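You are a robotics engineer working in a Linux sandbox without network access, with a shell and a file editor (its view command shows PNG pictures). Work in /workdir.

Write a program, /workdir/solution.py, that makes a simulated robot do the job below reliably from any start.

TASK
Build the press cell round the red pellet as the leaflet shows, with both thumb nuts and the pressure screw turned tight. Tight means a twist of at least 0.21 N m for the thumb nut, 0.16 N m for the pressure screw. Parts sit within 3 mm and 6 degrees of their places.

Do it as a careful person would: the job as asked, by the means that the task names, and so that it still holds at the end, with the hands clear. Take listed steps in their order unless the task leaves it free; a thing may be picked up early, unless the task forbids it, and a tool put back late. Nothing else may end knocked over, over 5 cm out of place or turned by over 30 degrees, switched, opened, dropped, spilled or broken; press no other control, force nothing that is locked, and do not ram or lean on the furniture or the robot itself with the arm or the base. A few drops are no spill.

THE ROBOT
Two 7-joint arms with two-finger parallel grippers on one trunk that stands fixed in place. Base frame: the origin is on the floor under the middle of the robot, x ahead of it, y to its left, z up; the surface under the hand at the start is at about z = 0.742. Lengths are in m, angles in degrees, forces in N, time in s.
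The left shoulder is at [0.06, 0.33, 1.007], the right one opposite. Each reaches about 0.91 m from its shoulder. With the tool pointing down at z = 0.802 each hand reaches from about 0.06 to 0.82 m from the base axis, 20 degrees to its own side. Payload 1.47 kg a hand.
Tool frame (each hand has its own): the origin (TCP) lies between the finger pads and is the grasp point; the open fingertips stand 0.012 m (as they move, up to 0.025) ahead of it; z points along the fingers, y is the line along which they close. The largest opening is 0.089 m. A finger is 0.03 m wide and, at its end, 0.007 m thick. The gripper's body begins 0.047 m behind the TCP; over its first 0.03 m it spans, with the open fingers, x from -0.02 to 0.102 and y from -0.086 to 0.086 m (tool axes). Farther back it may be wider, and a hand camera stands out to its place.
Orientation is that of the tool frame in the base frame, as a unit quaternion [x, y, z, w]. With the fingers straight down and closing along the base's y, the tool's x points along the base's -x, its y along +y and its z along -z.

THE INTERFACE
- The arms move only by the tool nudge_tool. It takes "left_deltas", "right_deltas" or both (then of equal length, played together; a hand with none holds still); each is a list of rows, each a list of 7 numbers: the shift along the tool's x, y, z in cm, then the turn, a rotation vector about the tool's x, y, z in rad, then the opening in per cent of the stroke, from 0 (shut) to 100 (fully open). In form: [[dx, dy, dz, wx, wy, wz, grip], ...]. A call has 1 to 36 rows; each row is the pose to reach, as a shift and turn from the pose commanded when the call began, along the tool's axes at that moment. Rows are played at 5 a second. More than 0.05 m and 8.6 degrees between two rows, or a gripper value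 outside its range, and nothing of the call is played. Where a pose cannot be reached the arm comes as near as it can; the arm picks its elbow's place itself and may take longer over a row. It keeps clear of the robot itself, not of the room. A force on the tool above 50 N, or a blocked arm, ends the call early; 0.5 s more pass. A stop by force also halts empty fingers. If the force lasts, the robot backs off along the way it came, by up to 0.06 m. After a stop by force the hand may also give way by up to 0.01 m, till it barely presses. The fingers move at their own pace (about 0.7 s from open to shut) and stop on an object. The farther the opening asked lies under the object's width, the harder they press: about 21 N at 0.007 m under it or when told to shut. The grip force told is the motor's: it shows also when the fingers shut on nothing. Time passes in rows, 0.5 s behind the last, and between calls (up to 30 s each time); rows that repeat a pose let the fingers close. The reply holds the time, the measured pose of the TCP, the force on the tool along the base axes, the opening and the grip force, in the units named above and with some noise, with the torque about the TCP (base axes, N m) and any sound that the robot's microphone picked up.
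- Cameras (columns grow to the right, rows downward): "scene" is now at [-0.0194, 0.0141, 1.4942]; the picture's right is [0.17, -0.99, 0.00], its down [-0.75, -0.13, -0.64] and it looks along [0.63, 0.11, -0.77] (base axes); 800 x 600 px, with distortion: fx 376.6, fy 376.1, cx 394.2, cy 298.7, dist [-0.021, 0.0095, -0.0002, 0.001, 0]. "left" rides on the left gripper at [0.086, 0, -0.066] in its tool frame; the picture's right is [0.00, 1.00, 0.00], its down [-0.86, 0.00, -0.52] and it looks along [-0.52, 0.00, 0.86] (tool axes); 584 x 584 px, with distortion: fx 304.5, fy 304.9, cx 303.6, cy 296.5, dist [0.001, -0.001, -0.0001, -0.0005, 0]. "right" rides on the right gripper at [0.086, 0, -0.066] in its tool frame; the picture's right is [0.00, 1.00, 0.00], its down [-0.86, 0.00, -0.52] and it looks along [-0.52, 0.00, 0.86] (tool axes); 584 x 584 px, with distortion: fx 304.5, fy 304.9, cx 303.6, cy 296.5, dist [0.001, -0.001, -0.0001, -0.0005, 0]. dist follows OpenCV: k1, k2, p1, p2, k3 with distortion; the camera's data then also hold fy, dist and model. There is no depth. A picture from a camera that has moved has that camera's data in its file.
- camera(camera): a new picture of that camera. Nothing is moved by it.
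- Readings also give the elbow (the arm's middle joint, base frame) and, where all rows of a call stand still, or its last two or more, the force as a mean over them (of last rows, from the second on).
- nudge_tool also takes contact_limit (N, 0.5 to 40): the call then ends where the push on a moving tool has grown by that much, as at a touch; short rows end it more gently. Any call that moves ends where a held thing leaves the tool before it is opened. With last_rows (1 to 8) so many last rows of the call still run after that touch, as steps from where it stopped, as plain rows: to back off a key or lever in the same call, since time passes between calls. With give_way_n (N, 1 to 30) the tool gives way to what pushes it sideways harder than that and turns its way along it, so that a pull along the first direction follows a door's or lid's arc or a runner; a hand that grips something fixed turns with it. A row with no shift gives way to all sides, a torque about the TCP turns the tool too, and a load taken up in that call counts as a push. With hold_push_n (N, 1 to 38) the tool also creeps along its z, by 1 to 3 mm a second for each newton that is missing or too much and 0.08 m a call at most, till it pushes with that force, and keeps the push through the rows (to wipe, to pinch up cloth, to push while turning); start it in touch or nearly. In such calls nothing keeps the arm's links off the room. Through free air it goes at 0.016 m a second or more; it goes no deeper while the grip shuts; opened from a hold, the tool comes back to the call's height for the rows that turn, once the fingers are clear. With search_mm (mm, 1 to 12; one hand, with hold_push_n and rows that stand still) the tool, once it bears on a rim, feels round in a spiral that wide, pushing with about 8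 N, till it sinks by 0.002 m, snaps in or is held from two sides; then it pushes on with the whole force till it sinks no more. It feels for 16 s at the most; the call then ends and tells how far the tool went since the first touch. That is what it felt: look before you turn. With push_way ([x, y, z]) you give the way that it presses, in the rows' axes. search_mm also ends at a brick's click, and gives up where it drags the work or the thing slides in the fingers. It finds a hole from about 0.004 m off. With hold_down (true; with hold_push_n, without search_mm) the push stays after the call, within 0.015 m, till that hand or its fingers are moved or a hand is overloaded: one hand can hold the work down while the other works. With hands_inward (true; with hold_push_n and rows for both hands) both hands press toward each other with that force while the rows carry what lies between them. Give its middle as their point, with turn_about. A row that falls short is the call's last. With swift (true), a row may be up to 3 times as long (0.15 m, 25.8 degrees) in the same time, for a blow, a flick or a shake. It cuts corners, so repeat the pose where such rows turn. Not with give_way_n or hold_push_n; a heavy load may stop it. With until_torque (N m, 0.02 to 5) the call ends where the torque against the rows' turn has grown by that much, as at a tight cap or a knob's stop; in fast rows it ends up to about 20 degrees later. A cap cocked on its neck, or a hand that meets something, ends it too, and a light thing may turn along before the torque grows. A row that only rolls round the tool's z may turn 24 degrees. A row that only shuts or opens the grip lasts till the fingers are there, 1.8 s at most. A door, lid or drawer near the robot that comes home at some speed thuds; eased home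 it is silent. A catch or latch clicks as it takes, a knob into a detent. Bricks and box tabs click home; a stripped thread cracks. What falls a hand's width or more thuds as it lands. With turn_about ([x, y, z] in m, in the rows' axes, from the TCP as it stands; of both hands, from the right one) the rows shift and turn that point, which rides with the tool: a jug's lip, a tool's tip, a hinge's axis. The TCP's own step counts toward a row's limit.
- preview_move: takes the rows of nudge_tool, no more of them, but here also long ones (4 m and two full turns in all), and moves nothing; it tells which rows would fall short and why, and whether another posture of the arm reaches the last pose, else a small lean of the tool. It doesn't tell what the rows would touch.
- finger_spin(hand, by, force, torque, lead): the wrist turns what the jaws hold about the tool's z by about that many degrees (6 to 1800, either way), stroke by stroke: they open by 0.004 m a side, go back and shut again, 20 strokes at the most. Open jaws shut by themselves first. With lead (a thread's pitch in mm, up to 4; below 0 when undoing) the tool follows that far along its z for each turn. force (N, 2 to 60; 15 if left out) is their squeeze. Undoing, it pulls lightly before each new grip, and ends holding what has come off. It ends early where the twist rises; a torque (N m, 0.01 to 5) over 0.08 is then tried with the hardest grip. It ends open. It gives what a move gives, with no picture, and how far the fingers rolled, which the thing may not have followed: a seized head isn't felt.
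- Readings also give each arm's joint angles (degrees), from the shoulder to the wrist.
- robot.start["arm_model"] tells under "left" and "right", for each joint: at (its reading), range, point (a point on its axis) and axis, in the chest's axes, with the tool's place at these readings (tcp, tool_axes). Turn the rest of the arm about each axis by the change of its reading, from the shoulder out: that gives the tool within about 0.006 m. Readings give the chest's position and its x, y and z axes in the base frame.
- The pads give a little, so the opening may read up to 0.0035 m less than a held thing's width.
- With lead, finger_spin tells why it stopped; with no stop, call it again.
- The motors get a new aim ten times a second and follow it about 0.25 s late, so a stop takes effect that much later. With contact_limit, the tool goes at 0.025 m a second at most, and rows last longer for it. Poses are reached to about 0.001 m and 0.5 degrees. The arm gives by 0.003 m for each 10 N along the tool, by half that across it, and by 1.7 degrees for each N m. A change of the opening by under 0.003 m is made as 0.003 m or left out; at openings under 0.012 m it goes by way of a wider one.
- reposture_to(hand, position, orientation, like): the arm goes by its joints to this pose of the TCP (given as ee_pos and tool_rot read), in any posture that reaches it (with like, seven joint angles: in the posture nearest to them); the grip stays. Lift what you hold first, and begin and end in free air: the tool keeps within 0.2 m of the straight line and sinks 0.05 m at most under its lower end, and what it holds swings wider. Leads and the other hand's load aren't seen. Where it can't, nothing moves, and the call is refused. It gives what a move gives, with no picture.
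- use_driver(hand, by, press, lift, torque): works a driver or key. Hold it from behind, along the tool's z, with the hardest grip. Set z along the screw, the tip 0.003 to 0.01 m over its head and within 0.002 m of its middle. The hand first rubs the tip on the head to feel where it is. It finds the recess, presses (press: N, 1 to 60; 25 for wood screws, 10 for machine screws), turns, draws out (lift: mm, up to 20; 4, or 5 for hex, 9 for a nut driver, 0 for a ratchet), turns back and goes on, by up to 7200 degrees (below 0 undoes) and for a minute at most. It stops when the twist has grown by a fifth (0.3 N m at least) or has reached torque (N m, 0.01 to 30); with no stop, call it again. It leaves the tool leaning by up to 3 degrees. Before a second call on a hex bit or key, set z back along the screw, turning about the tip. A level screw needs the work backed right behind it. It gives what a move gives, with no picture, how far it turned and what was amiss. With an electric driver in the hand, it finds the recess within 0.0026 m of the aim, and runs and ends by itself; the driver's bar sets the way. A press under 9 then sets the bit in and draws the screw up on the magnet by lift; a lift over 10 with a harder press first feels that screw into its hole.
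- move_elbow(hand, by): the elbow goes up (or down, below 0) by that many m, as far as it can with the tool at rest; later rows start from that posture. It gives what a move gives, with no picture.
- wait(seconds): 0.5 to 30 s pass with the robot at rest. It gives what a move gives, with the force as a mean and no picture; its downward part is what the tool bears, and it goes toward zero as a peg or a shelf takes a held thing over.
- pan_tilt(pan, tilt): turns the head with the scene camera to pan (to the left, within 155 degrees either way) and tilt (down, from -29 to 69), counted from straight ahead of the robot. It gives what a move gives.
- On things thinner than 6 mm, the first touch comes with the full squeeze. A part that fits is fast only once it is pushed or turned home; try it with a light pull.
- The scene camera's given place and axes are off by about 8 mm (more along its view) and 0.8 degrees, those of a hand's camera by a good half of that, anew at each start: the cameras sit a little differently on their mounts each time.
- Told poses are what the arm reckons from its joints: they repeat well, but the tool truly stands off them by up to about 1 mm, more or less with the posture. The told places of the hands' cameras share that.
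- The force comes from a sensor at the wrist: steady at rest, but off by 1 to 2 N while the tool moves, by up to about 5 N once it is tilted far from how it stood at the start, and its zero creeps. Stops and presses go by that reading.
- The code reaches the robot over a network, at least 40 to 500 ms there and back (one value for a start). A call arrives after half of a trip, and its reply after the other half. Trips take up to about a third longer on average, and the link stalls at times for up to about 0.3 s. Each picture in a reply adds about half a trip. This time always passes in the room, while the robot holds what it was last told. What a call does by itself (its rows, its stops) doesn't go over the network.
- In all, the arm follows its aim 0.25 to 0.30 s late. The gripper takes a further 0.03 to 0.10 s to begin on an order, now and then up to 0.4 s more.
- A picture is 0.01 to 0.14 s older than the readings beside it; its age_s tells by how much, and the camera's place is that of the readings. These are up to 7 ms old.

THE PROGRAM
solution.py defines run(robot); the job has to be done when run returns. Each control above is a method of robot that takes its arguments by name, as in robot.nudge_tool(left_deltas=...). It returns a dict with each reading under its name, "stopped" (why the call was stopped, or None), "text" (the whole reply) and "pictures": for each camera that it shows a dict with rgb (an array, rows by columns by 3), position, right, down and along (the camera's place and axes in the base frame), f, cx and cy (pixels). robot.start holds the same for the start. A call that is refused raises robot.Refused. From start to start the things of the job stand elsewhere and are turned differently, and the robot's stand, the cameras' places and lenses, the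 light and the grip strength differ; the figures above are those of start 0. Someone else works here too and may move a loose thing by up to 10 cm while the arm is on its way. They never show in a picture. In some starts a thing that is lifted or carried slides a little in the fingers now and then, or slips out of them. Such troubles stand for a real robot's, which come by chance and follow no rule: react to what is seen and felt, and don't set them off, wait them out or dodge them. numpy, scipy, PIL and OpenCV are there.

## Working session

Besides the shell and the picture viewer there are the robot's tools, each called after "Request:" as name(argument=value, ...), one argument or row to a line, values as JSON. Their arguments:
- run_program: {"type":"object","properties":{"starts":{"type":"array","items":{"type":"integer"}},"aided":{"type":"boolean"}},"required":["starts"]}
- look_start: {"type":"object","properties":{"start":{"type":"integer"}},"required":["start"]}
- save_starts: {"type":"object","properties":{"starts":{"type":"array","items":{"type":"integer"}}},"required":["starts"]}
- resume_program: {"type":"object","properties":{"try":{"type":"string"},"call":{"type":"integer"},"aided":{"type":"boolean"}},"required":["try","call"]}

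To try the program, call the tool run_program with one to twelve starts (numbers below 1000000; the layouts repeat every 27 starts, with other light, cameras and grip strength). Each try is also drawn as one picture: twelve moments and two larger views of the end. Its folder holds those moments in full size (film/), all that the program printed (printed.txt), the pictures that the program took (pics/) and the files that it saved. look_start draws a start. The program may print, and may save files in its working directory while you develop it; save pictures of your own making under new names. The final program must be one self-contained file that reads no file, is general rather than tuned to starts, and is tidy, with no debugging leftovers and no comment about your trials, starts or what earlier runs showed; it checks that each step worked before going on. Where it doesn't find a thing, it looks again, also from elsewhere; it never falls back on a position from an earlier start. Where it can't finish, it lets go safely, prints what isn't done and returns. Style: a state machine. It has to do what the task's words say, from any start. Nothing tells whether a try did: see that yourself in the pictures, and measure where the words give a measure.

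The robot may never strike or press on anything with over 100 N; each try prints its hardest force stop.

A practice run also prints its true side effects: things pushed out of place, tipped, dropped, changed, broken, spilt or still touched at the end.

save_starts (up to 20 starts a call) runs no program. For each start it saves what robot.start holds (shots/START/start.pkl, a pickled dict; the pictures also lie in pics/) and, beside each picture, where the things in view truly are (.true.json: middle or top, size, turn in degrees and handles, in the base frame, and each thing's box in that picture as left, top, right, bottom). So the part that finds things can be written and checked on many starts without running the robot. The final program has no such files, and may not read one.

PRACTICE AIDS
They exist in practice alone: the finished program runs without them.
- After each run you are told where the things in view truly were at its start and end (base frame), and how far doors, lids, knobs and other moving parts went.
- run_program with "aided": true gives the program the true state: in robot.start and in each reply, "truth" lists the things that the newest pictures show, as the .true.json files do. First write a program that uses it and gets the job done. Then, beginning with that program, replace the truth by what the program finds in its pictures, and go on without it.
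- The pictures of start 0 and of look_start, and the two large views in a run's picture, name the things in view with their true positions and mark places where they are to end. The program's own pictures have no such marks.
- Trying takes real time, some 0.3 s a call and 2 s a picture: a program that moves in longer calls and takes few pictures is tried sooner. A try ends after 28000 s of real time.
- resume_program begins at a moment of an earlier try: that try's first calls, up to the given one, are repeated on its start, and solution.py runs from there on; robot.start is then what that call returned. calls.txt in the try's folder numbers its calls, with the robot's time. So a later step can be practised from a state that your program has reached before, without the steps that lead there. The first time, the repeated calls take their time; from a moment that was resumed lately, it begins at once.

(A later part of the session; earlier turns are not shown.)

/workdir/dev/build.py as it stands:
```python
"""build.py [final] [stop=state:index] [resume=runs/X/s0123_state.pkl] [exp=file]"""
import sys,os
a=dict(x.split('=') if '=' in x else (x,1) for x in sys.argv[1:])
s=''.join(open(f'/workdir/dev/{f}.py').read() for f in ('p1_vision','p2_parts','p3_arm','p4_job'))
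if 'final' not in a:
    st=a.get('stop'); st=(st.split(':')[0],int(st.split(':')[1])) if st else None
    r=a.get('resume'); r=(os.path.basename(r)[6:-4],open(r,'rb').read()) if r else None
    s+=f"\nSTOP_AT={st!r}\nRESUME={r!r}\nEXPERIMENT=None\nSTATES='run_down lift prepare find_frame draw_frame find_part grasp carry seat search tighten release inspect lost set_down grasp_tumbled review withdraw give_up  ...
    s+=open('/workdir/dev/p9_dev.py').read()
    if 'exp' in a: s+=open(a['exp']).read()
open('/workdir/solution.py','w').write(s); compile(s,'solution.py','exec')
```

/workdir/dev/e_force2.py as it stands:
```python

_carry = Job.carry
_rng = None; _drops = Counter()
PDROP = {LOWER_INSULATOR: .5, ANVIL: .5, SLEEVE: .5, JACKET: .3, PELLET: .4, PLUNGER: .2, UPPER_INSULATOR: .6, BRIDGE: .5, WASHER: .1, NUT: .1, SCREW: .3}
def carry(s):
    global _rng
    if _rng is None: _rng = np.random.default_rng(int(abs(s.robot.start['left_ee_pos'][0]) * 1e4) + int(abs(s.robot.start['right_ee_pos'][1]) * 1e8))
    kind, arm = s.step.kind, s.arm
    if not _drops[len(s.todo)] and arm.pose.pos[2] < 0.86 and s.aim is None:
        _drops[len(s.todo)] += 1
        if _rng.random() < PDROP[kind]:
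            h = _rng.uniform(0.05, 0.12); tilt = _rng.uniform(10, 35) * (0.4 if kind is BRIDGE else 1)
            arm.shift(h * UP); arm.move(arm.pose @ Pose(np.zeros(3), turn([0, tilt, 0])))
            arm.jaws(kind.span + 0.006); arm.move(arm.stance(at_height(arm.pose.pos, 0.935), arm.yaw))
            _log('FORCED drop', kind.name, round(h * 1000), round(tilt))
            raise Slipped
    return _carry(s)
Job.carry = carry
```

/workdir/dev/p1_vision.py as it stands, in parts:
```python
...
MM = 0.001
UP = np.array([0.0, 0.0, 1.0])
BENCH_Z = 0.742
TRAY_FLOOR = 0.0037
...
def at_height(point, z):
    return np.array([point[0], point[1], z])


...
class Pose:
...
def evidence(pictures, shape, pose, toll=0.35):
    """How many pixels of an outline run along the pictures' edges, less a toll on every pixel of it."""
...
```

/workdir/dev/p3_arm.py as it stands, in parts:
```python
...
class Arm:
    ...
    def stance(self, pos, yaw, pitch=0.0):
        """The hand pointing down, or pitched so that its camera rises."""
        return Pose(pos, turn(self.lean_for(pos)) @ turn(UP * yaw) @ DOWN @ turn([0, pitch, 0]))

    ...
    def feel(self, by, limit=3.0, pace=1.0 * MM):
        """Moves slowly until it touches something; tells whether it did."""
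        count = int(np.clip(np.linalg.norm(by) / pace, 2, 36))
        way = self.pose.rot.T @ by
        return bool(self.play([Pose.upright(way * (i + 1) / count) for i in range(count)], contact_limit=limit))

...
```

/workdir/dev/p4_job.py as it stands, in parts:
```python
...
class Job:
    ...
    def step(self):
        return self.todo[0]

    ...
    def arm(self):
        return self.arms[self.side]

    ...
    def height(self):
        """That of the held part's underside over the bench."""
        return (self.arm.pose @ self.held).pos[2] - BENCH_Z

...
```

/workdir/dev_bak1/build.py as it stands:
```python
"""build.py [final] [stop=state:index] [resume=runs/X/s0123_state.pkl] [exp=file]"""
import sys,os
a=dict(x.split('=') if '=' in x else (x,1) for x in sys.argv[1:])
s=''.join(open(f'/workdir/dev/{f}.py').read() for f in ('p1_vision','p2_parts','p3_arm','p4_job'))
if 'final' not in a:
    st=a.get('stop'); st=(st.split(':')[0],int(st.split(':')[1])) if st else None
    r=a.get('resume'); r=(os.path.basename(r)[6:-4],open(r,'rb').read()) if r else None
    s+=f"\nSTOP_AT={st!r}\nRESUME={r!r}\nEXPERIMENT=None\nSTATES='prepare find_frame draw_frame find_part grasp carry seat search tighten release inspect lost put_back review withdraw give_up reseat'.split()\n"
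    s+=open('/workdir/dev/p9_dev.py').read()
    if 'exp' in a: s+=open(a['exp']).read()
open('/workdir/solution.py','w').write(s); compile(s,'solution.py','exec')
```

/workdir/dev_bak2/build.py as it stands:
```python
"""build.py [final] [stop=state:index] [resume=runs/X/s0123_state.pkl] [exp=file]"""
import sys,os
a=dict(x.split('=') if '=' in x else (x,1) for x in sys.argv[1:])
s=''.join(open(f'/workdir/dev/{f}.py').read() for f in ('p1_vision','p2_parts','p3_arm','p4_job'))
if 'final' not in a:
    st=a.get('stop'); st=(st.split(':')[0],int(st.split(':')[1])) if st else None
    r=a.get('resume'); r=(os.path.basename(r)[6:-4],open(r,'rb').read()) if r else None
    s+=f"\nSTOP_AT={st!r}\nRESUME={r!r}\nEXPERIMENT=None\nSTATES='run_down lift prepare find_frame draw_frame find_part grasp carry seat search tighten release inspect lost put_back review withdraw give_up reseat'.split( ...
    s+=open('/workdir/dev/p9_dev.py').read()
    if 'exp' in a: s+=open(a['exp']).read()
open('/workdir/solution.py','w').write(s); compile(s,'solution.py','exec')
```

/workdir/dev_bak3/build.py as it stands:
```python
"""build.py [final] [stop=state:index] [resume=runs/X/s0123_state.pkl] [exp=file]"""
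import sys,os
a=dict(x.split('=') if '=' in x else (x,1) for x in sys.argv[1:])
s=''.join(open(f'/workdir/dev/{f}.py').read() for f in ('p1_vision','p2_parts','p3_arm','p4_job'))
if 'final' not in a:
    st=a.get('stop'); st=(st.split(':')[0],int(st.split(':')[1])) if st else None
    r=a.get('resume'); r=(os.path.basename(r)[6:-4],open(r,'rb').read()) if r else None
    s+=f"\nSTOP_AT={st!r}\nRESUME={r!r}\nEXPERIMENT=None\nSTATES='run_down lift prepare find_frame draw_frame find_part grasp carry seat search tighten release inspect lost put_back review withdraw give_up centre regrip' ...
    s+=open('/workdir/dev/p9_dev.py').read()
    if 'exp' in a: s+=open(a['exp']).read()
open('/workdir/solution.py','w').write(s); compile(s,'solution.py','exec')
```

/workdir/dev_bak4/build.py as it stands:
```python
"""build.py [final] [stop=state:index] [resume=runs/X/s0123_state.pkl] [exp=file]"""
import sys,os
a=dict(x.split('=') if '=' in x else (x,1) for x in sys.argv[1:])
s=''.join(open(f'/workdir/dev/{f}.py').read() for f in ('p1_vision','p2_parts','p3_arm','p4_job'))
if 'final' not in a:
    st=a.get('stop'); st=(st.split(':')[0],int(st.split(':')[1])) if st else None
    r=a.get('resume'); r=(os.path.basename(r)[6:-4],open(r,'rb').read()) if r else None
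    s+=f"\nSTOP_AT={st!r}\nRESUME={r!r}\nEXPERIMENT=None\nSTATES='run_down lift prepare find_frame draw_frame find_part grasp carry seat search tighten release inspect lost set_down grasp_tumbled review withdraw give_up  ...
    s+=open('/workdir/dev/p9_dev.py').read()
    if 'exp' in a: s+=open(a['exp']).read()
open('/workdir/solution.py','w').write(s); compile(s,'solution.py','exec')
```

Request:
run_program(
  starts=[47,48,49,50,51,52],
  aided=true,
)

```text
start 47: the program ran to its end; ended at 1649 s after 644 calls; force stops 0; side effects: none; picture: runs/032_start47/film.png
truly, at the start (base frame, m): press cell frame middle [0.637, 0.076, 0.809], turned 142.0 degrees; white insulator middle [0.623, 0.313, 0.753], turned -95.0 degrees; steel anvil middle [0.69, 0.369, 0.759], turned -95.0 degrees; beige sleeve middle [0.617, 0.251, 0.763], turned -95.0 degrees; blue jacket middle [0.752, 0.363, 0.758], turned -95.0 degrees; red pellet middle [0.685, 0.307, 0.751], turned -95.0 degrees; brass plunger middle [0.741, 0.24, 0.761], turned -95.0 degrees; black insulator middle [0.629, 0.375, 0.753], turned -95.0 degrees; blue bridge middle [0.752, -0.154, 0.755], turned -85.0 degrees; thick washer middle [0.684, -0.098, 0.755], turned -85.0 degrees; thick washer middle [0.69, -0.16, 0.755], turned -85.0 degrees; thumb nut middle [0.627, -0.103, 0.753], turned 95.0 degrees; thumb nut middle [0.632, -0.165, 0.753], turned 95.0 degrees; pressure screw middle [0.696, -0.222, 0.771], turned 95.0 degrees; white clamp tray middle [0.692, -0.16, 0.753], turned -85.0 degrees; grey piston tray middle [0.685, 0.307, 0.75], turned -95.0 degrees
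truly, at the end (base frame, m): press cell frame middle [0.491, 0.046, 0.809], turned -149.0 degrees; white insulator middle [0.49, 0.046, 0.761], turned -106.0 degrees; beige sleeve middle [0.491, 0.047, 0.792], turned -105.0 degrees; blue jacket middle [0.49, 0.047, 0.791], turned -144.0 degrees; black insulator middle [0.491, 0.047, 0.832], turned -134.0 degrees; blue bridge middle [0.49, 0.047, 0.857], turned -149.0 degrees; thumb nut middle [0.55, 0.083, 0.871], turned 107.0 degrees; thumb nut middle [0.431, 0.01, 0.871], turned 43.0 degrees; pressure screw middle [0.49, 0.047, 0.865], turned 134.0 degrees; towel middle [0.625, 0.632, 0.759], its own corners [[0.586, 0.56, 0.743], [0.549, 0.655, 0.743], [0.596, 0.778, 0.743], [0.759, 0.601, 0.743]], 34% lying open; grey piston tray middle [0.685, 0.307, 0.75], turned -95.0 degrees; blue lab t-shirt middle [0.536, -0.721, 0.781], its own corners (two of the hem, then the upper outer ends) [[0.672, -0.765, 0.742], [0.535, -0.739, 0.741], [0.622, -0.644, 0.743], [0.605, -0.8, 0.741]], the middle of its top edge [0.396, -0.712, 0.749], 13% lying open; white clamp tray middle [0.693, -0.159, 0.753], turned -85.0 degrees

start 48: the program ran to its end; ended at 1678 s after 713 calls; force stops 0; side effects: none; picture: runs/032_start48/film.png
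truly, at the start (base frame, m): press cell frame middle [0.602, 0.103, 0.809], turned 34.0 degrees; white insulator middle [0.569, 0.305, 0.753], turned -88.0 degrees; steel anvil middle [0.628, 0.37, 0.759], turned -88.0 degrees; beige sleeve middle [0.571, 0.243, 0.763], turned -88.0 degrees; blue jacket middle [0.69, 0.372, 0.758], turned -88.0 degrees; red pellet middle [0.631, 0.308, 0.751], turned -88.0 degrees; brass plunger middle [0.695, 0.248, 0.761], turned -88.0 degrees; black insulator middle [0.566, 0.367, 0.753], turned -88.0 degrees; blue bridge middle [0.699, -0.176, 0.755], turned -85.0 degrees; thick washer middle [0.631, -0.12, 0.755], turned -85.0 degrees; thick washer middle [0.637, -0.181, 0.755], turned -85.0 degrees; thumb nut middle [0.574, -0.125, 0.753], turned 95.0 degrees; thumb nut middle [0.579, -0.186, 0.753], turned 95.0 degrees; pressure screw middle [0.642, -0.243, 0.771], turned 95.0 degrees; white clamp tray middle [0.639, -0.181, 0.753], turned -85.0 degrees; grey piston tray middle [0.631, 0.308, 0.75], turned -88.0 degrees
truly, at the end (base frame, m): press cell frame middle [0.49, 0.046, 0.809], turned 32.0 degrees; white insulator middle [0.49, 0.046, 0.761], turned -110.0 degrees; beige sleeve middle [0.49, 0.046, 0.792], turned -94.0 degrees; blue jacket middle [0.49, 0.046, 0.791], turned -106.0 degrees; black insulator middle [0.49, 0.047, 0.832], turned 95.0 degrees; blue bridge middle [0.49, 0.046, 0.857], turned -149.0 degrees; thumb nut middle [0.43, 0.009, 0.871], turned 110.0 degrees; thumb nut middle [0.549, 0.083, 0.871], turned 44.0 degrees; pressure screw middle [0.49, 0.046, 0.865], turned 136.0 degrees; grey piston tray middle [0.633, 0.309, 0.75], turned -91.0 degrees; towel middle [0.575, 0.632, 0.759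], its own corners [[0.536, 0.56, 0.743], [0.499, 0.655, 0.743], [0.546, 0.778, 0.743], [0.709, 0.601, 0.743]], 34% lying open; blue lab t-shirt middle [0.486, -0.721, 0.781], its own corners (two of the hem, then the upper outer ends) [[0.622, -0.765, 0.742], [0.485, -0.739, 0.741], [0.572, -0.644, 0.743], [0.555, -0.8, 0.741]], the middle of its top edge [0.346, -0.712, 0.749], 13% lying open; white clamp tray middle [0.639, -0.181, 0.753], turned -85.0 degrees

start 49: the program ran to its end; ended at 1469 s after 550 calls; force stops 0; side effects: none; picture: runs/032_start49/film.png
truly, at the start (base frame, m): press cell frame middle [0.589, -0.055, 0.809], turned 163.0 degrees; white insulator middle [0.584, 0.199, 0.753], turned -91.0 degrees; steel anvil middle [0.647, 0.26, 0.759], turned -91.0 degrees; beige sleeve middle [0.583, 0.137, 0.763], turned -91.0 degrees; blue jacket middle [0.709, 0.259, 0.758], turned -91.0 degrees; red pellet middle [0.646, 0.198, 0.751], turned -91.0 degrees; brass plunger middle [0.707, 0.135, 0.761], turned -91.0 degrees; black insulator middle [0.585, 0.261, 0.753], turned -91.0 degrees; blue bridge middle [0.716, -0.26, 0.755], turned -89.0 degrees; thick washer middle [0.653, -0.199, 0.755], turned -89.0 degrees; thick washer middle [0.654, -0.261, 0.755], turned -89.0 degrees; thumb nut middle [0.595, -0.2, 0.753], turned 91.0 degrees; thumb nut middle [0.596, -0.262, 0.753], turned 91.0 degrees; pressure screw middle [0.655, -0.323, 0.771], turned 91.0 degrees; white clamp tray middle [0.656, -0.261, 0.753], turned -89.0 degrees; towel middle [0.575, 0.532, 0.759], its own corners [[0.536, 0.46, 0.743], [0.499, 0.555, 0.743], [0.546, 0.678, 0.743], [0.709, 0.501, 0.743]], 34% lying open
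truly, at the end (base frame, m): press cell frame middle [0.589, -0.055, 0.809], turned 163.0 degrees; white insulator middle [0.59, -0.055, 0.761], turned -152.0 degrees; beige sleeve middle [0.589, -0.055, 0.792], turned -133.0 degrees; blue jacket middle [0.589, -0.056, 0.791], turned -147.0 degrees; black insulator middle [0.59, -0.055, 0.832], turned -136.0 degrees; blue bridge middle [0.589, -0.055, 0.857], turned -16.0 degrees; thick washer middle [0.656, -0.075, 0.862], turned 2.0 degrees; thumb nut middle [0.656, -0.075, 0.871], turned 92.0 degrees; thumb nut middle [0.522, -0.035, 0.871], turned 36.0 degrees; pressure screw middle [0.589, -0.055, 0.865], turned 129.0 degrees; towel middle [0.575, 0.532, 0.759], its own corners [[0.536, 0.46, 0.743], [0.499, 0.555, 0.743], [0.546, 0.678, 0.743], [0.709, 0.501, 0.743]], 34% lying open; white clamp tray middle [0.656, -0.261, 0.753], turned -89.0 degrees; grey piston tray middle [0.646, 0.198, 0.75], turned -91.0 degrees; blue lab t-shirt middle [0.486, -0.821, 0.781], its own corners (two of the hem, then the upper outer ends) [[0.622, -0.865, 0.742], [0.485, -0.839, 0.741], [0.572, -0.744, 0.743], [0.555, -0.9, 0.741]], the middle of its top edge [0.346, -0.812, 0.749], 13% lying open

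start 50: the program ran to its end; ended at 1776 s after 780 calls; force stops 0; side effects: none; picture: runs/032_start50/film.png
truly, at the start (base frame, m): press cell frame middle [0.629, -0.011, 0.809], turned -9.0 degrees; white insulator middle [0.619, 0.245, 0.753], turned -89.0 degrees; steel anvil middle [0.68, 0.308, 0.759], turned -89.0 degrees; beige sleeve middle [0.619, 0.183, 0.763], turned -89.0 degrees; blue jacket middle [0.742, 0.309, 0.758], turned -89.0 degrees; red pellet middle [0.681, 0.246, 0.751], turned -89.0 degrees; brass plunger middle [0.743, 0.185, 0.761], turned -89.0 degrees; black insulator middle [0.618, 0.307, 0.753], turned -89.0 degrees; blue bridge middle [0.755, -0.22, 0.755], turned -90.0 degrees; thick washer middle [0.693, -0.158, 0.755], turned -90.0 degrees; thick washer middle [0.693, -0.22, 0.755], turned -90.0 degrees; thumb nut middle [0.635, -0.158, 0.753], turned 90.0 degrees; thumb nut middle [0.635, -0.22, 0.753], turned 90.0 degrees; pressure screw middle [0.693, -0.282, 0.771], turned 90.0 degrees; blue lab t-shirt middle [0.536, -0.771, 0.781], its own corners (two of the hem, then the upper outer ends) [[0.672, -0.815, 0.742], [0.535, -0.789, 0.741], [0.622, -0.694, 0.743], [0.605, -0.85, 0.741]], the middle of its top edge [0.396, -0.762, 0.749], 13% lying open; grey piston tray middle [0.681, 0.246, 0.75], turned -89.0 degrees
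truly, at the end (base frame, m): press cell frame middle [0.5, -0.009, 0.809], turned -8.0 degrees; white insulator middle [0.5, -0.009, 0.761], turned -146.0 degrees; beige sleeve middle [0.501, -0.009, 0.792], turned -134.0 degrees; blue jacket middle [0.5, -0.009, 0.791], turned -132.0 degrees; black insulator middle [0.501, -0.008, 0.832], turned -136.0 degrees; blue bridge middle [0.5, -0.009, 0.857], turned -9.0 degrees; thick washer middle [0.43, 0.0, 0.862], turned -147.0 degrees; thumb nut middle [0.569, -0.019, 0.871], turned 102.0 degrees; thumb nut middle [0.431, 0.001, 0.871], turned 39.0 degrees; pressure screw middle [0.5, -0.009, 0.865], turned 22.0 degrees; towel middle [0.625, 0.582, 0.759], its own corners [[0.586, 0.51, 0.743], [0.549, 0.605, 0.743], [0.596, 0.728, 0.743], [0.759, 0.551, 0.743]], 34% lying open; grey piston tray middle [0.681, 0.246, 0.75], turned -89.0 degrees; white clamp tray middle [0.697, -0.22, 0.753], turned -90.0 degrees; blue lab t-shirt middle [0.536, -0.771, 0.781], its own corners (two of the hem, then the upper outer ends) [[0.672, -0.815, 0.742], [0.535, -0.789, 0.741], [0.622, -0.694, 0.743], [0.605, -0.85, 0.741]], the middle of its top edge [0.396, -0.762, 0.749], 13% lying open

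start 51: the program ran to its end; ended at 1662 s after 889 calls; force stops 0; side effects: none; picture: runs/032_start51/film.png
truly, at the start (base frame, m): press cell frame middle [0.581, 0.004, 0.809], turned -100.0 degrees; white insulator middle [0.585, 0.27, 0.753], turned -96.0 degrees; steel anvil middle [0.653, 0.325, 0.759], turned -96.0 degrees; beige sleeve middle [0.578, 0.208, 0.763], turned -96.0 degrees; blue jacket middle [0.715, 0.318, 0.758], turned -96.0 degrees; red pellet middle [0.646, 0.263, 0.751], turned -96.0 degrees; brass plunger middle [0.701, 0.195, 0.761], turned -96.0 degrees; black insulator middle [0.592, 0.331, 0.753], turned -96.0 degrees; blue bridge middle [0.697, -0.213, 0.755], turned -88.0 degrees; thick washer middle [0.633, -0.153, 0.755], turned -88.0 degrees; thick washer middle [0.635, -0.215, 0.755], turned -88.0 degrees; thumb nut middle [0.575, -0.155, 0.753], turned 92.0 degrees; thumb nut middle [0.577, -0.217, 0.753], turned 92.0 degrees; pressure screw middle [0.638, -0.277, 0.771], turned 92.0 degrees; white clamp tray middle [0.637, -0.215, 0.753], turned -88.0 degrees; grey piston tray middle [0.646, 0.263, 0.75], turned -96.0 degrees
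truly, at the end (base frame, m): press cell frame middle [0.488, 0.012, 0.809], turned -165.0 degrees; white insulator middle [0.489, 0.012, 0.761], turned -123.0 degrees; beige sleeve middle [0.489, 0.012, 0.792], turned -119.0 degrees; blue jacket middle [0.489, 0.012, 0.791], turned -127.0 degrees; black insulator middle [0.488, 0.012, 0.832], turned -138.0 degrees; blue bridge middle [0.489, 0.012, 0.857], turned -165.0 degrees; thick washer middle [0.421, -0.005, 0.862], turned -2.0 degrees; thumb nut middle [0.575, -0.157, 0.753], turned 94.0 degrees; thumb nut middle [0.579, -0.218, 0.753], turned 93.0 degrees; pressure screw middle [0.641, -0.277, 0.771], turned 94.0 degrees; towel middle [0.575, 0.582, 0.759], its own corners [[0.536, 0.51, 0.743], [0.499, 0.605, 0.743], [0.546, 0.728, 0.743], [0.709, 0.551, 0.743]], 34% lying open; grey piston tray middle [0.646, 0.263, 0.75], turned -96.0 degrees; white clamp tray middle [0.64, -0.215, 0.753], turned -87.0 degrees; blue lab t-shirt middle [0.486, -0.771, 0.781], its own corners (two of the hem, then the upper outer ends) [[0.622, -0.815, 0.742], [0.485, -0.789, 0.741], [0.572, -0.694, 0.743], [0.555, -0.85, 0.741]], the middle of its top edge [0.346, -0.762, 0.749], 13% lying open
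Stopped: no progress in 'find_part'
Not done: washer, thumb nut, thumb nut, pressure screw

start 52: the program ran to its end; ended at 1897 s after 737 calls; force stops 0; side effects: none; picture: runs/032_start52/film.png
truly, at the start (base frame, m): press cell frame middle [0.579, 0.118, 0.809], turned -78.0 degrees; white insulator middle [0.59, 0.355, 0.753], turned -92.0 degrees; steel anvil middle [0.655, 0.415, 0.759], turned -92.0 degrees; beige sleeve middle [0.588, 0.294, 0.763], turned -92.0 degrees; blue jacket middle [0.717, 0.413, 0.758], turned -92.0 degrees; red pellet middle [0.652, 0.353, 0.751], turned -92.0 degrees; brass plunger middle [0.712, 0.289, 0.761], turned -92.0 degrees; black insulator middle [0.593, 0.417, 0.753], turned -92.0 degrees; blue bridge middle [0.713, -0.127, 0.755], turned -91.0 degrees; thick washer middle [0.653, -0.064, 0.755], turned -91.0 degrees; thick washer middle [0.651, -0.126, 0.755], turned -91.0 degrees; thumb nut middle [0.595, -0.062, 0.753], turned 89.0 degrees; thumb nut middle [0.593, -0.124, 0.753], turned 89.0 degrees; pressure screw middle [0.65, -0.188, 0.771], turned 89.0 degrees; white clamp tray middle [0.653, -0.126, 0.753], turned -91.0 degrees; grey piston tray middle [0.652, 0.353, 0.75], turned -92.0 degrees
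truly, at the end (base frame, m): press cell frame middle [0.489, 0.045, 0.809], turned 32.0 degrees; white insulator middle [0.488, 0.045, 0.761], turned -107.0 degrees; beige sleeve middle [0.489, 0.045, 0.792], turned -116.0 degrees; blue jacket middle [0.489, 0.045, 0.791], turned -114.0 degrees; black insulator middle [0.489, 0.045, 0.832], turned -137.0 degrees; blue bridge middle [0.489, 0.044, 0.857], turned -148.0 degrees; thick washer middle [0.429, 0.008, 0.862], turned -85.0 degrees; thumb nut middle [0.548, 0.082, 0.871], turned 45.0 degrees; thumb nut middle [0.429, 0.008, 0.871], turned 111.0 degrees; pressure screw middle [0.489, 0.044, 0.865], turned 34.0 degrees; blue lab t-shirt middle [0.486, -0.671, 0.781], its own corners (two of the hem, then the upper outer ends) [[0.622, -0.715, 0.742], [0.485, -0.689, 0.741], [0.572, -0.594, 0.743], [0.555, -0.75, 0.741]], the middle of its top edge [0.346, -0.662, 0.749], 13% lying open; grey piston tray middle [0.655, 0.35, 0.75], turned -91.0 degrees; towel middle [0.575, 0.682, 0.759], its own corners [[0.536, 0.61, 0.743], [0.499, 0.705, 0.743], [0.546, 0.828, 0.743], [0.709, 0.651, 0.743]], 34% lying open; white clamp tray middle [0.653, -0.126, 0.753], turned -91.0 degrees
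```

```bash
cd /workdir && for s in 47 48 49 50 51 52; do echo == $s $(grep -c FORCED runs/032_start$s/log.txt) drops, $(grep -c "^LOST" runs/032_start$s/log.txt) lost; grep "SEATED" runs/032_start$s/log.txt | grep -E "washer" | cut -c1-150 | head -5; done;  grep -v "^    c\|FIT other" runs/032_start51/log.txt | sed -n '/^FIND_PART washer/,$p' | grep -v "SPOT thumb\|SPOT press\|    pic" | cut -c1-150 | head -90
```

```text
== 47 2 drops, 2 lost
  SEATED washer [104, 105] [550.2  82.9 858.3] yaw-148.5 miss [-0.1 -0.3 -0.6] score 0.70 share 0.81
  SEATED washer [113, 114] [431.5  10.1 858.4] yaw-148.5 miss [-0.5 -0.  -0.8] score 0.79 share 0.83
== 48 3 drops, 3 lost
  SEATED washer [124, 125] [430.3   8.8 859. ] yaw31.4 miss [ 0.1 -0.1 -0.4] score 0.79 share 0.83
  SEATED washer [133, 134] [549.5  82.4 858.8] yaw31.5 miss [ 0.2  0.4 -0.6] score 0.56 share 0.83
== 49 3 drops, 3 lost
  SEATED washer [102, 103] [656.  -74.7 859. ] yaw163.3 miss [ 0.2 -1.  -0.4] score 0.68 share 0.83
  SEATED washer [111, 112] [522.  -34.4 859.1] yaw163.4 miss [ 0.2 -0.8 -0.6] score 0.85 share 0.81
== 50 6 drops, 6 lost
  SEATED washer [120, 121] [569.7 -19.  859.1] yaw171.7 miss [-0.4 -0.4 -0.3] score 0.72 share 0.83
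  SEATED washer [139, 140] [430.6   0.6 858.7] yaw171.8 miss [ 0.2 -0.  -0.8] score 0.75 share 0.83
== 51 3 drops, 4 lost
  SEATED washer [132, 133] [420.9  -4.3 859.4] yaw14.8 miss [ 0.3  0.2 -0.7] score 0.62 share 0.83
== 52 5 drops, 5 lost
  SEATED washer [124, 125] [428.9   8.5 859.2] yaw32.3 miss [ 0.   0.9 -0.7] score 0.79 share 0.83
  SEATED washer [133, 134] [547.5  83.  859.4] yaw32.3 miss [ 0.1  0.5 -0.1] score 0.64 share 0.84
FIND_PART washer c364 t614
  SPOT washer [[633, -152], [635, -214]]
GRASP washer c366 t622
  LOOSE washer [95, 96] [ 633.8 -152.3  752.7] yaw0.0 score 0.71 true ([633.0, -153.0, 755.0], 0)
  TUMBLED washer [95, 96] [ 633.8 -152.3  752.7] tilt 0 toward 0 score 0 true ([633.0, -153.0, 755.0], 0)
LIFT washer c378 t646
  HOLD washer 97 was [ 0.   0.  20.9] moved [ 0.  -0.   0.6] lean 0.0->0.0 score 0.48 true (array([ 0.4, -0.9, 20.6]), 1)
  held [ 0.   0.  20.9] [0. 0. 0.]
      | heard: thud
FORCED drop washer 77 11
LOST washer c384 t652
FIND_PART washer c386 t658
  SPOT washer [[634, -151], [611, -137], [636, -214]]
GRASP washer c388 t659
  LOOSE washer [99, 100] [ 612.8 -138.2  745.7] yaw0.0 score 0.62 true ([613.0, -139.0, 748.0], 180)
  TUMBLED washer [99, 100] [ 612.8 -138.2  745.7] tilt 0 toward 0 score 0 true ([613.0, -139.0, 748.0], 180)
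FIND_PART washer c400 t681
  SPOT washer [[612, -137], [634, -151], [636, -214]]
GRASP washer c403 t684
  LOOSE washer [102, 103] [ 613.2 -137.9  745.7] yaw0.0 score 0.79 true ([613.0, -139.0, 748.0], 180)
  TUMBLED washer [102, 103] [ 613.2 -137.9  745.7] tilt 0 toward 0 score 0 true ([613.0, -139.0, 748.0], 180)
FIND_PART washer c416 t707
  SPOT washer [[611, -137], [634, -151], [635, -214]]
GRASP washer c419 t712
  LOOSE washer [105, 106] [ 612.9 -138.5  745.7] yaw0.0 score 0.82 true ([613.0, -139.0, 748.0], 180)
  TUMBLED washer [105, 106] [ 612.9 -138.5  745.7] tilt 0 toward 0 score 0 true ([613.0, -139.0, 748.0], 180)
FIND_PART washer c432 t737
  SPOT washer [[634, -152], [612, -137], [636, -214]]
GRASP washer c435 t739
  LOOSE washer [108, 109] [ 612.9 -138.1  745.7] yaw0.0 score 0.95 true ([613.0, -139.0, 748.0], 180)
  TUMBLED washer [108, 109] [ 612.9 -138.1  745.7] tilt 0 toward 0 score 0 true ([613.0, -139.0, 748.0], 180)
FIND_PART washer c446 t762
  SPOT washer [[612, -137], [634, -152], [636, -214]]
GRASP washer c449 t768
  LOOSE washer [111, 112] [ 613.2 -137.9  745.7] yaw0.0 score 0.74 true ([613.0, -139.0, 748.0], 180)
  TUMBLED washer [111, 112] [ 613.2 -137.9  745.7] tilt 0 toward 0 score 0 true ([613.0, -139.0, 748.0], 180)
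FIND_PART washer c461 t791
  SPOT washer [[612, -137], [634, -152], [636, -214]]
GRASP washer c464 t794
  LOOSE washer [114, 115] [ 613.1 -137.9  745.7] yaw0.0 score 0.78 true ([613.0, -139.0, 748.0], 180)
  TUMBLED washer [114, 115] [ 613.1 -137.9  745.7] tilt 0 toward 0 score 0 true ([613.0, -139.0, 748.0], 180)
FIND_PART washer c476 t815
  SPOT washer [[611, -137], [634, -152], [636, -214]]
GRASP washer c479 t819
  LOOSE washer [117, 118] [ 613.1 -138.   745.7] yaw0.0 score 0.90 true ([613.0, -139.0, 748.0], 180)
  TUMBLED washer [117, 118] [ 613.1 -138.   745.7] tilt 0 toward 0 score 0 true ([613.0, -139.0, 748.0], 180)
FIND_PART washer c491 t842
  SPOT washer [[612, -137], [634, -151], [636, -214]]
GRASP washer c494 t848
  LOOSE washer [120, 121] [ 613.  -138.2  745.7] yaw0.0 score 0.78 true ([613.0, -139.0, 748.0], 180)
  TUMBLED washer [120, 121] [ 613.  -138.2  745.7] tilt 0 toward 0 score 0 true ([613.0, -139.0, 748.0], 180)
FIND_PART washer c506 t872
  SPOT washer [[612, -137], [636, -214], [634, -151]]
GRASP washer c509 t875
  LOOSE washer [123, 124] [ 613.3 -137.9  745.7] yaw0.0 score 0.57 true ([613.0, -139.0, 748.0], 180)
  TUMBLED washer [123, 124] [ 613.2 -137.9  746.8] tilt 25 toward 166 score 222 true ([613.0, -139.0, 748.0], 180)
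GRASP_TUMBLED washer c514 t882
SET_DOWN washer c520 t899
FIND_PART washer c529 t919
  SPOT washer [[636, -214], [696, -211], [634, -153]]
GRASP washer c531 t924
  LOOSE washer [126, 127] [ 635.8 -214.1  752.7] yaw0.0 score 0.79 true ([636.0, -215.0, 755.0], 0)
  TUMBLED washer [126, 127] [ 635.8 -214.1  752.7] tilt 0 toward 0 score 0 true ([636.0, -215.0, 755.0], 0)
LIFT washer c544 t948
  HOLD washer 128 was [-0.2  0.  20.8] moved [ 0.  -0.  -0.1] lean 0.2->0.2 score 0.94 true (array([-1.4,  0.2, 20.5]), 0)
  held [-0.2  0.  20.8] [0.  0.2 0. ]
CARRY washer c546 t950
  HOLD washer 129 was [-0.2 -0.  20.7] moved [ 0.  0. -0.] lean 0.2->0.2 score 0.47 true (array([-1.2, -0.2, 19.8]), 1)
  FIT frame [129] [488.6  13.4 742.1] yaw14.8 tilt0.0 d [ 0.2 -0.2  0.1] [ 0.  0. -0.] score 0.76 share 0.55
  HOLD washer 131 was [-0.2 -0.  20.7] moved [ 0.   0.  -0.1] lean 0.2->0.2 score 0.29 true (array([-0.7, -0.6, 20. ]), 1)
  FIT frame [130, 131] [488.4  13.4 742.2] yaw14.8 tilt0.0 d [-0.1  0.1  0.2] [0. 0. 0.] score 0.74 share 0.68
SEAT washer c553 t959
  TRY washer off [-0.2  0.1] [0.3 0.3] yaw -0.2 tilt 0.1 touch True h 122.9 stop 121.0
CENTRE washer c555 t964
RELEASE washer c555 t964
INSPECT washer c557 t966
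  FIT frame [132, 133] [488.4  13.3 742.2] yaw14.8 tilt0.0 d [-0.1 -0.1  0.2] [ 0.  0. -0.] score 0.72 share 0.61
  SEATED washer [132, 133] [420.9  -4.3 859.4] yaw14.8 miss [ 0.3  0.2 -0.7] score 0.62 share 0.83
FIND_PART washer c561 t972
  SPOT washer [[634, -153], [637, -214], [696, -211]]
GRASP washer c564 t977
  LOOSE washer [135, 136] [ 697.6 -212.8  745.7] yaw0.0 score 0.66 true ([697.0, -214.0, 748.0], 180)
  TUMBLED washer [135, 136] [ 697.6 -212.8  745.7] tilt 0 toward 0 score 0 true ([697.0, -214.0, 748.0], 180)
FIND_PART washer c576 t1000
  SPOT washer [[634, -153], [636, -213], [696, -211]]
GRASP washer c578 t1002
  LOOSE washer [138, 139] [ 697.8 -212.4  745.7] yaw0.0 score 0.68 true ([697.0, -214.0, 748.0], 180)
  TUMBLED washer [138, 139] [ 697.7 -211.9  745. ] tilt 23 toward -98 score 253 true ([697.0, -214.0, 748.0], 180)
GRASP_TUMBLED washer c583 t1014
FIND_PART washer c591 t1033
```

```bash
cd /workdir && grep -v "FIT other" runs/032_start51/log.txt | sed -n '/^GRASP washer c388/,/^GRASP washer c435/p' | grep -v "SPOT\|    pic" | cut -c1-175; grep -v "FIT other" runs/032_start51/log.txt | sed -n '/^GRASP washer c509/,/^FIND_PART washer c529/p;/^GRASP washer c564/,/^FIND_PART washer c576/p' | grep -v "SPOT\|    pic" | cut -c1-175
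```

```text
GRASP washer c388 t659
    c389 t662 r 6  [ 611.6 -137.5  935.1] yaw-70.8 [ 0.  -0.2] F [0.4, -0.3, 0.0] Mz 0.01 w 88.8 0.1 j  
    c390 t663 r 3  [ 610.9 -137.4  860.5] yaw-70.7 [-0.1  0.3] F [0.1, -0.3, 0.1] Mz 0.01 w 88.8 0.0 j  
    c392 t666 r 11  [ 611.8 -137.1  859.7] yaw-10.6 [0.1 0.1] F [0.2, 0.0, -0.1] Mz 0.0 w 88.8 0.1 j [15, 28, 5, 97, -3, 55, -148] 
  LOOSE washer [99, 100] [ 612.8 -138.2  745.7] yaw0.0 score 0.62 true ([613.0, -139.0, 748.0], 180)
  TUMBLED washer [99, 100] [ 612.8 -138.2  745.7] tilt 0 toward 0 score 0 true ([613.0, -139.0, 748.0], 180)
    c394 t674 r 3 {'contact_limit': 10} [ 612.8 -138.8  782.2] yaw-10.7 [0.1 0.2] F [0.3, -0.1, 0.2] Mz 0.01 w 33.6 0.0 j  
    c395 t675 r 1  [ 612.8 -137.7  782.4] yaw-10.7 [-0.3 -0.4] F [0.2, -0.2, 0.1] Mz 0.0 w 33.6 0.1 j  
    c396 t676 r 2  [ 613.2 -138.6  782.1] yaw-10.7 [0.1 0.2] F [0.3, -0.3, 0.0] Mz 0.0 w 33.6 0.0 j  
    c397 t678 r 10 {'contact_limit': 3.0} [ 612.8 -138.6  777.6] yaw-10.7 [0.1 0.2] F [0.5, -0.4, 0.5] Mz 0.01 w 33.6 0.1 j [14, 36, 6, 100, -4, 45, -148] stopped in row 6 (ri
    c398 t679 r 3  [ 612.8 -138.5  777.7] yaw-10.7 [0.1 0.2] F [0.2, -0.5, 0.5] Mz 0.01 w 33.6 0.2 j  
    c399 t680 r 1  [ 612.4 -138.7  792.8] yaw-10.7 [0.1 0.1] F [0.5, 0.1, 0.1] Mz 0.01 w 33.6 0.1 j  
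    c400 t681 r 3  [ 612.5 -139.3  860.4] yaw-10.6 [0.2 0.1] F [0.4, -0.2, -0.3] Mz 0.0 w 33.6 0.2 j  
FIND_PART washer c400 t681
    c401 t682 r 3  [ 612.8 -138.7  935.5] yaw-10.7 [ 0.2 -0.1] F [0.2, -0.2, 0.0] Mz 0.0 w 88.3 0.0 j  
    c402 t684 r 6  [ 633.5 -153.   933.9] yaw-43.1 [-0.2  0.2] F [0.1, -0.1, 0.3] Mz 0.01 w 88.3 0.1 j  
GRASP washer c403 t684
    c404 t686 r 1  [ 633.1 -153.1  935.1] yaw-43.1 [-0.2  0.2] F [0.2, -0.3, -0.1] Mz 0.01 w 88.3 0.1 j  
    c405 t687 r 4  [ 612.1 -137.2  935.6] yaw-55.8 [-0.1 -0.5] F [0.4, -0.4, -0.2] Mz 0.0 w 88.3 0.0 j  
    c406 t688 r 3  [ 610.9 -137.3  859.7] yaw-55.7 [-0.1 -0.1] F [0.1, -0.2, 0.1] Mz 0.01 w 88.3 0.0 j  
    c408 t691 r 11  [ 612.5 -137.5  859.7] yaw-115.9 [0.4 0.2] F [0.2, -0.1, 0.0] Mz 0.01 w 88.3 0.0 j [26, 28, -9, 97, 6, 55, -49] 
  LOOSE washer [102, 103] [ 613.2 -137.9  745.7] yaw0.0 score 0.79 true ([613.0, -139.0, 748.0], 180)
  TUMBLED washer [102, 103] [ 613.2 -137.9  745.7] tilt 0 toward 0 score 0 true ([613.0, -139.0, 748.0], 180)
    c410 t700 r 3 {'contact_limit': 10} [ 612.4 -138.4  782.2] yaw-115.5 [-0.3 -0. ] F [0.2, -0.4, -0.1] Mz 0.0 w 27.1 0.1 j  
    c411 t701 r 1  [ 613.8 -137.9  782.5] yaw-115.5 [-0.2 -0.1] F [0.2, -0.2, 0.1] Mz 0.01 w 27.1 0.0 j  
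    c412 t702 r 2  [ 612.7 -137.6  782.7] yaw-116.0 [-0.2 -0.1] F [0.3, -0.1, 0.0] Mz 0.01 w 27.1 0.0 j  
    c413 t704 r 10 {'contact_limit': 3.0} [ 613.  -137.5  778.4] yaw-116.0 [-0.2 -0.1] F [0.1, -0.1, 0.2] Mz 0.01 w 27.1 0.1 j [28, 36, -10, 100, 8, 45, -50] stopped in row 5 
    c414 t705 r 3  [ 613.  -137.5  778.4] yaw-116.0 [-0.2 -0.1] F [0.2, 0.0, 0.4] Mz 0.01 w 27.1 0.0 j  
    c415 t706 r 1  [ 612.7 -138.1  793.2] yaw-116.0 [-0.4 -0.1] F [0.1, -0.3, 0.1] Mz 0.01 w 27.1 0.0 j  
    c416 t707 r 3  [ 613.  -138.3  860.6] yaw-116.5 [ 0.2 -0.1] F [0.6, -0.3, -0.3] Mz 0.0 w 27.1 0.1 j  
FIND_PART washer c416 t707
    c417 t708 r 3  [ 613.3 -138.4  935.3] yaw-116.5 [0.3 0.2] F [0.6, -0.2, -0.2] Mz 0.0 w 88.8 0.1 j  
    c418 t712 r 14  [ 633.4 -153.   935. ] yaw-42.8 [-0.2  0.2] F [0.4, -0.1, 0.1] Mz 0.01 w 88.8 0.0 j [16, 27, 2, 86, -1, 67, -119] 
GRASP washer c419 t712
    c420 t716 r 16  [ 611.4 -137.2  934.5] yaw-124.6 [0.3 0. ] F [0.4, -0.2, 0.1] Mz 0.01 w 88.8 0.0 j [28, 24, -11, 92, 5, 65, -39] 
    c421 t718 r 3  [ 611.3 -137.9  860.2] yaw-124.8 [-0.3 -0.3] F [1.0, -0.1, 0.4] Mz 0.0 w 88.8 0.1 j  
    c423 t720 r 11  [ 611.2 -136.6  860. ] yaw-64.5 [-0.2 -0.1] F [0.5, -0.5, 0.2] Mz 0.01 w 88.8 0.0 j [20, 28, 0, 97, 0, 55, -96] 
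  LOOSE washer [105, 106] [ 612.9 -138.5  745.7] yaw0.0 score 0.82 true ([613.0, -139.0, 748.0], 180)
  TUMBLED washer [105, 106] [ 612.9 -138.5  745.7] tilt 0 toward 0 score 0 true ([613.0, -139.0, 748.0], 180)
    c425 t729 r 3 {'contact_limit': 10} [ 612.2 -138.   782.1] yaw-64.6 [0.  0.3] F [0.5, -0.2, 0.3] Mz 0.01 w 27.6 0.1 j  
    c426 t730 r 1  [ 613.3 -137.9  782. ] yaw-65.1 [0.1 0.2] F [0.2, -0.2, 0.1] Mz 0.01 w 27.6 0.0 j  
    c427 t731 r 2  [ 613.5 -139.3  782.1] yaw-64.6 [0.1 0.2] F [0.3, -0.3, 0.0] Mz 0.01 w 27.6 0.1 j  
    c428 t732 r 2  [ 612.3 -138.5  782.1] yaw-64.6 [ 0.1 -0.2] F [0.4, -0.2, 0.1] Mz 0.01 w 27.6 0.0 j  
    c429 t734 r 10 {'contact_limit': 3.0} [ 613.  -138.1  778.2] yaw-64.6 [ 0.1 -0.2] F [0.4, -0.4, 1.3] Mz 0.0 w 27.6 0.2 j [19, 36, 0, 100, 0, 44, -96] stopped in row 6 (rig
    c430 t735 r 3  [ 613.  -138.1  778.2] yaw-64.6 [ 0.1 -0.2] F [0.2, -0.3, 1.3] Mz 0.0 w 27.6 0.1 j  
    c431 t735 r 1  [ 612.  -138.4  793.3] yaw-64.6 [ 0.1 -0.2] F [0.5, -0.4, -0.4] Mz 0.0 w 27.6 0.0 j  
    c432 t737 r 3  [ 611.4 -138.6  860.3] yaw-64.6 [ 0.1 -0.2] F [0.4, -0.1, -0.3] Mz 0.01 w 27.6 0.2 j  
FIND_PART washer c432 t737
    c433 t738 r 3  [ 611.8 -138.5  935.3] yaw-64.6 [0.2 0. ] F [0.2, -0.3, -0.1] Mz 0.0 w 88.3 0.0 j  
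    c434 t739 r 5  [ 634.  -153.5  934.8] yaw-42.6 [-0.4  0. ] F [0.1, -0.3, 0.2] Mz 0.0 w 88.3 0.0 j  
GRASP washer c435 t739
GRASP washer c509 t875
    c510 t878 r 7  [ 611.1 -137.2  935.6] yaw-70.9 [-0.1 -0.1] F [0.3, -0.1, 0.0] Mz 0.0 w 88.8 0.1 j  
    c511 t880 r 3  [ 611.7 -136.6  859.9] yaw-70.3 [-0.2  0.1] F [0.0, -0.1, 0.2] Mz 0.0 w 88.8 0.0 j  
    c513 t882 r 11  [ 611.6 -137.1  859.6] yaw-10.9 [ 0. -0.] F [0.2, -0.1, 0.2] Mz 0.01 w 88.8 0.1 j [8, 29, 14, 97, -8, 55, -145] 
  LOOSE washer [123, 124] [ 613.3 -137.9  745.7] yaw0.0 score 0.57 true ([613.0, -139.0, 748.0], 180)
  TUMBLED washer [123, 124] [ 613.2 -137.9  746.8] tilt 25 toward 166 score 222 true ([613.0, -139.0, 748.0], 180)
GRASP_TUMBLED washer c514 t882
    c515 t888 r 1  [ 612.8 -137.7  859.5] yaw-14.1 [ 0. -0.] F [0.3, 0.2, 0.1] Mz 0.0 w 88.8 0.1 j  
    c516 t891 r 3 {'contact_limit': 10} [ 612.9 -138.4  791.6] yaw-13.6 [ 0. -0.] F [0.3, -0.1, 0.4] Mz 0.01 w 27.6 0.0 j  
    c517 t892 r 1  [ 613.2 -138.4  790.4] yaw-14.1 [0.  0.1] F [0.4, 0.0, 0.3] Mz 0.01 w 27.6 0.1 j  
    c518 t896 r 17 {'contact_limit': 3.0} [ 613.6 -137.9  771.5] yaw-14.1 [ 0. -0.] F [0.1, -0.1, 0.6] Mz 0.01 w 27.6 0.1 j [8, 37, 12, 99, -11, 45, -140] stopped in row 15 (r
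    c519 t897 r 3  [ 613.7 -137.8  771.8] yaw-14.1 [ 0. -0.] F [0.5, 0.2, 1.1] Mz 0.01 w 21.6 27.6 j  
    c520 t899 r 4  [ 613.4 -138.1  801. ] yaw-14.1 [ 0. -0.] F [0.1, -0.2, 0.2] Mz 0.0 w 21.6 27.9 j  
SET_DOWN washer c520 t899
    c521 t900 r 5  [ 613.1 -137.9  935.3] yaw-14.1 [0.  0.1] F [0.2, 0.0, -0.1] Mz 0.0 w 21.6 27.9 j  
    c522 t907 r 29  [ 687.2 -214.5  934.3] yaw-169.4 [0.2 0.1] F [0.4, -0.1, 0.3] Mz 0.0 w 21.6 27.8 j [19, 36, -12, 73, 8, 72, -4] 
    c523 t908 r 5  [ 686.9 -213.4  935.9] yaw-169.4 [  4.5 -25. ] F [-0.7, 0.4, 0.1] Mz -0.02 w 21.6 27.8 j  
    c524 t910 r 6  [ 686.4 -214.3  785.4] yaw-169.4 [  4.5 -24.9] F [-0.5, 0.4, -0.4] Mz -0.02 w 21.6 27.3 j  
    c525 t913 r 36 {'contact_limit': 3.0} [ 686.1 -214.7  775.5] yaw-169.4 [  4.5 -24.9] F [-0.3, 0.2, 0.0] Mz -0.01 w 21.6 27.4 j [16, 36, -5, 112, 13, 8, -10] stopped in row
    c526 t915 r 3  [ 686.1 -214.7  775.5] yaw-169.4 [  4.5 -24.9] F [-0.3, 0.3, -0.2] Mz -0.02 w 33.1 0.0 j  
    c527 t916 r 2  [ 686.1 -214.3  789.1] yaw-169.4 [  4.5 -24.9] F [-0.7, 0.3, -1.2] Mz -0.02 w 33.1 0.0 j  
    c528 t917 r 6  [ 686.1 -214.5  935.2] yaw-169.4 [  4.5 -24.9] F [-0.5, 0.3, -0.6] Mz -0.02 w 33.1 0.1 j  
    c529 t919 r 5  [ 686.3 -215.4  934.6] yaw-169.7 [0.2 0.2] F [0.1, -0.1, 0.2] Mz 0.01 w 33.1 0.0 j  
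FIND_PART washer c529 t919
GRASP washer c564 t977
    c565 t980 r 5  [ 696.3 -209.6  860.9] yaw-25.0 [ 0. -0.] F [0.7, 0.0, 0.1] Mz 0.01 w 88.8 0.0 j  
    c567 t982 r 11  [ 695.7 -210.8  859.6] yaw-85.9 [ 0. -0.] F [0.4, 0.0, 0.2] Mz 0.0 w 88.8 0.0 j [13, 41, -3, 77, 2, 63, -85] 
  LOOSE washer [135, 136] [ 697.6 -212.8  745.7] yaw0.0 score 0.66 true ([697.0, -214.0, 748.0], 180)
  TUMBLED washer [135, 136] [ 697.6 -212.8  745.7] tilt 0 toward 0 score 0 true ([697.0, -214.0, 748.0], 180)
    c569 t991 r 3 {'contact_limit': 10} [ 697.4 -213.4  781.7] yaw-85.4 [ 0. -0.] F [0.5, 0.0, 0.4] Mz 0.01 w 34.0 0.0 j  
    c570 t992 r 1  [ 697.4 -213.4  782.9] yaw-85.4 [ 0. -0.] F [0.5, 0.0, 0.3] Mz 0.01 w 34.0 0.1 j  
    c571 t993 r 2  [ 697.8 -211.9  781.5] yaw-85.2 [ 0. -0.] F [0.4, 0.0, 0.2] Mz 0.01 w 34.0 0.0 j  
    c572 t994 r 2  [ 698.3 -213.2  782.7] yaw-85.4 [ 0. -0.] F [0.3, 0.0, 0.2] Mz 0.01 w 34.0 0.0 j  
    c573 t997 r 10 {'contact_limit': 3.0} [ 698.3 -213.   771. ] yaw-85.4 [ 0. -0.] F [0.5, -0.1, 0.8] Mz 0.01 w 34.0 0.1 j [12, 48, -2, 79, 2, 53, -86] stopped in row 10 (rig
    c574 t998 r 3  [ 698.4 -213.   771. ] yaw-85.4 [ 0. -0.] F [0.4, -0.1, 0.4] Mz 0.01 w 34.0 0.0 j  
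    c575 t999 r 1  [ 697.9 -212.9  786.8] yaw-85.4 [ 0. -0.] F [0.3, 0.0, 0.3] Mz 0.01 w 34.0 0.0 j  
    c576 t1000 r 3  [ 697.4 -212.8  860. ] yaw-85.4 [ 0.  -0.2] F [0.2, 0.0, 0.1] Mz 0.0 w 34.0 0.1 j  
FIND_PART washer c576 t1000
```

```bash
cd /workdir && cat > dev/sub.py <<'E'
def sub(f,a,b,n=1):
    p=f'/workdir/dev/{f}.py'; s=open(p).read(); assert s.count(a)==n,(f,a,s.count(a)); open(p,'w').write(s.replace(a,b))
E
cd dev && python3 - <<'E'
from sub import sub
sub('p2_parts',"evidence(pictures, shape, upright) + 200 * max(0.0, standing.score - 0.4)","evidence(pictures, shape, upright) + np.clip(300 * (standing.score - 0.4), 0, 70)")
sub('p4_job','''        tool = Pose(self.part.pos + reach * UP, arm.stance(at_height(self.part.pos, BENCH_Z + 0.085), yaw).rot)
''','''        sunk = max(0.0, min(0.0, BENCH_Z + TRAY_FLOOR - self.part.pos[2]) - kind.grip)  # the tips stay over the floor
        tool = Pose(self.part.pos + (reach + sunk) * UP, arm.stance(at_height(self.part.pos, BENCH_Z + 0.085), yaw).rot)
''')
sub('p4_job',"arm.feel((step.stop - 4 * MM - self.height()) * UP,","arm.feel((step.stop - 6 * MM - self.height()) * UP,",2)
E
sed -e 's/^PDROP = .*/PDROP = {LOWER_INSULATOR: .05, ANVIL: .1, SLEEVE: .05, JACKET: .05, PELLET: .7, PLUNGER: .3, UPPER_INSULATOR: .05, BRIDGE: .4, WASHER: .85, NUT: .4, SCREW: .5}/' -e 's/uniform(0.05, 0.12)/uniform(0.0, 0.12)/; s/uniform(10, 35)/uniform(0, 30)/' e_force2.py > e_force3.py; cd ..; awk 'length>120{print FILENAME": "FNR": "length}' dev/p[1-4]_*.py; python3 dev/build.py exp=dev/e_force3.py
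```

```text
(no output)
```

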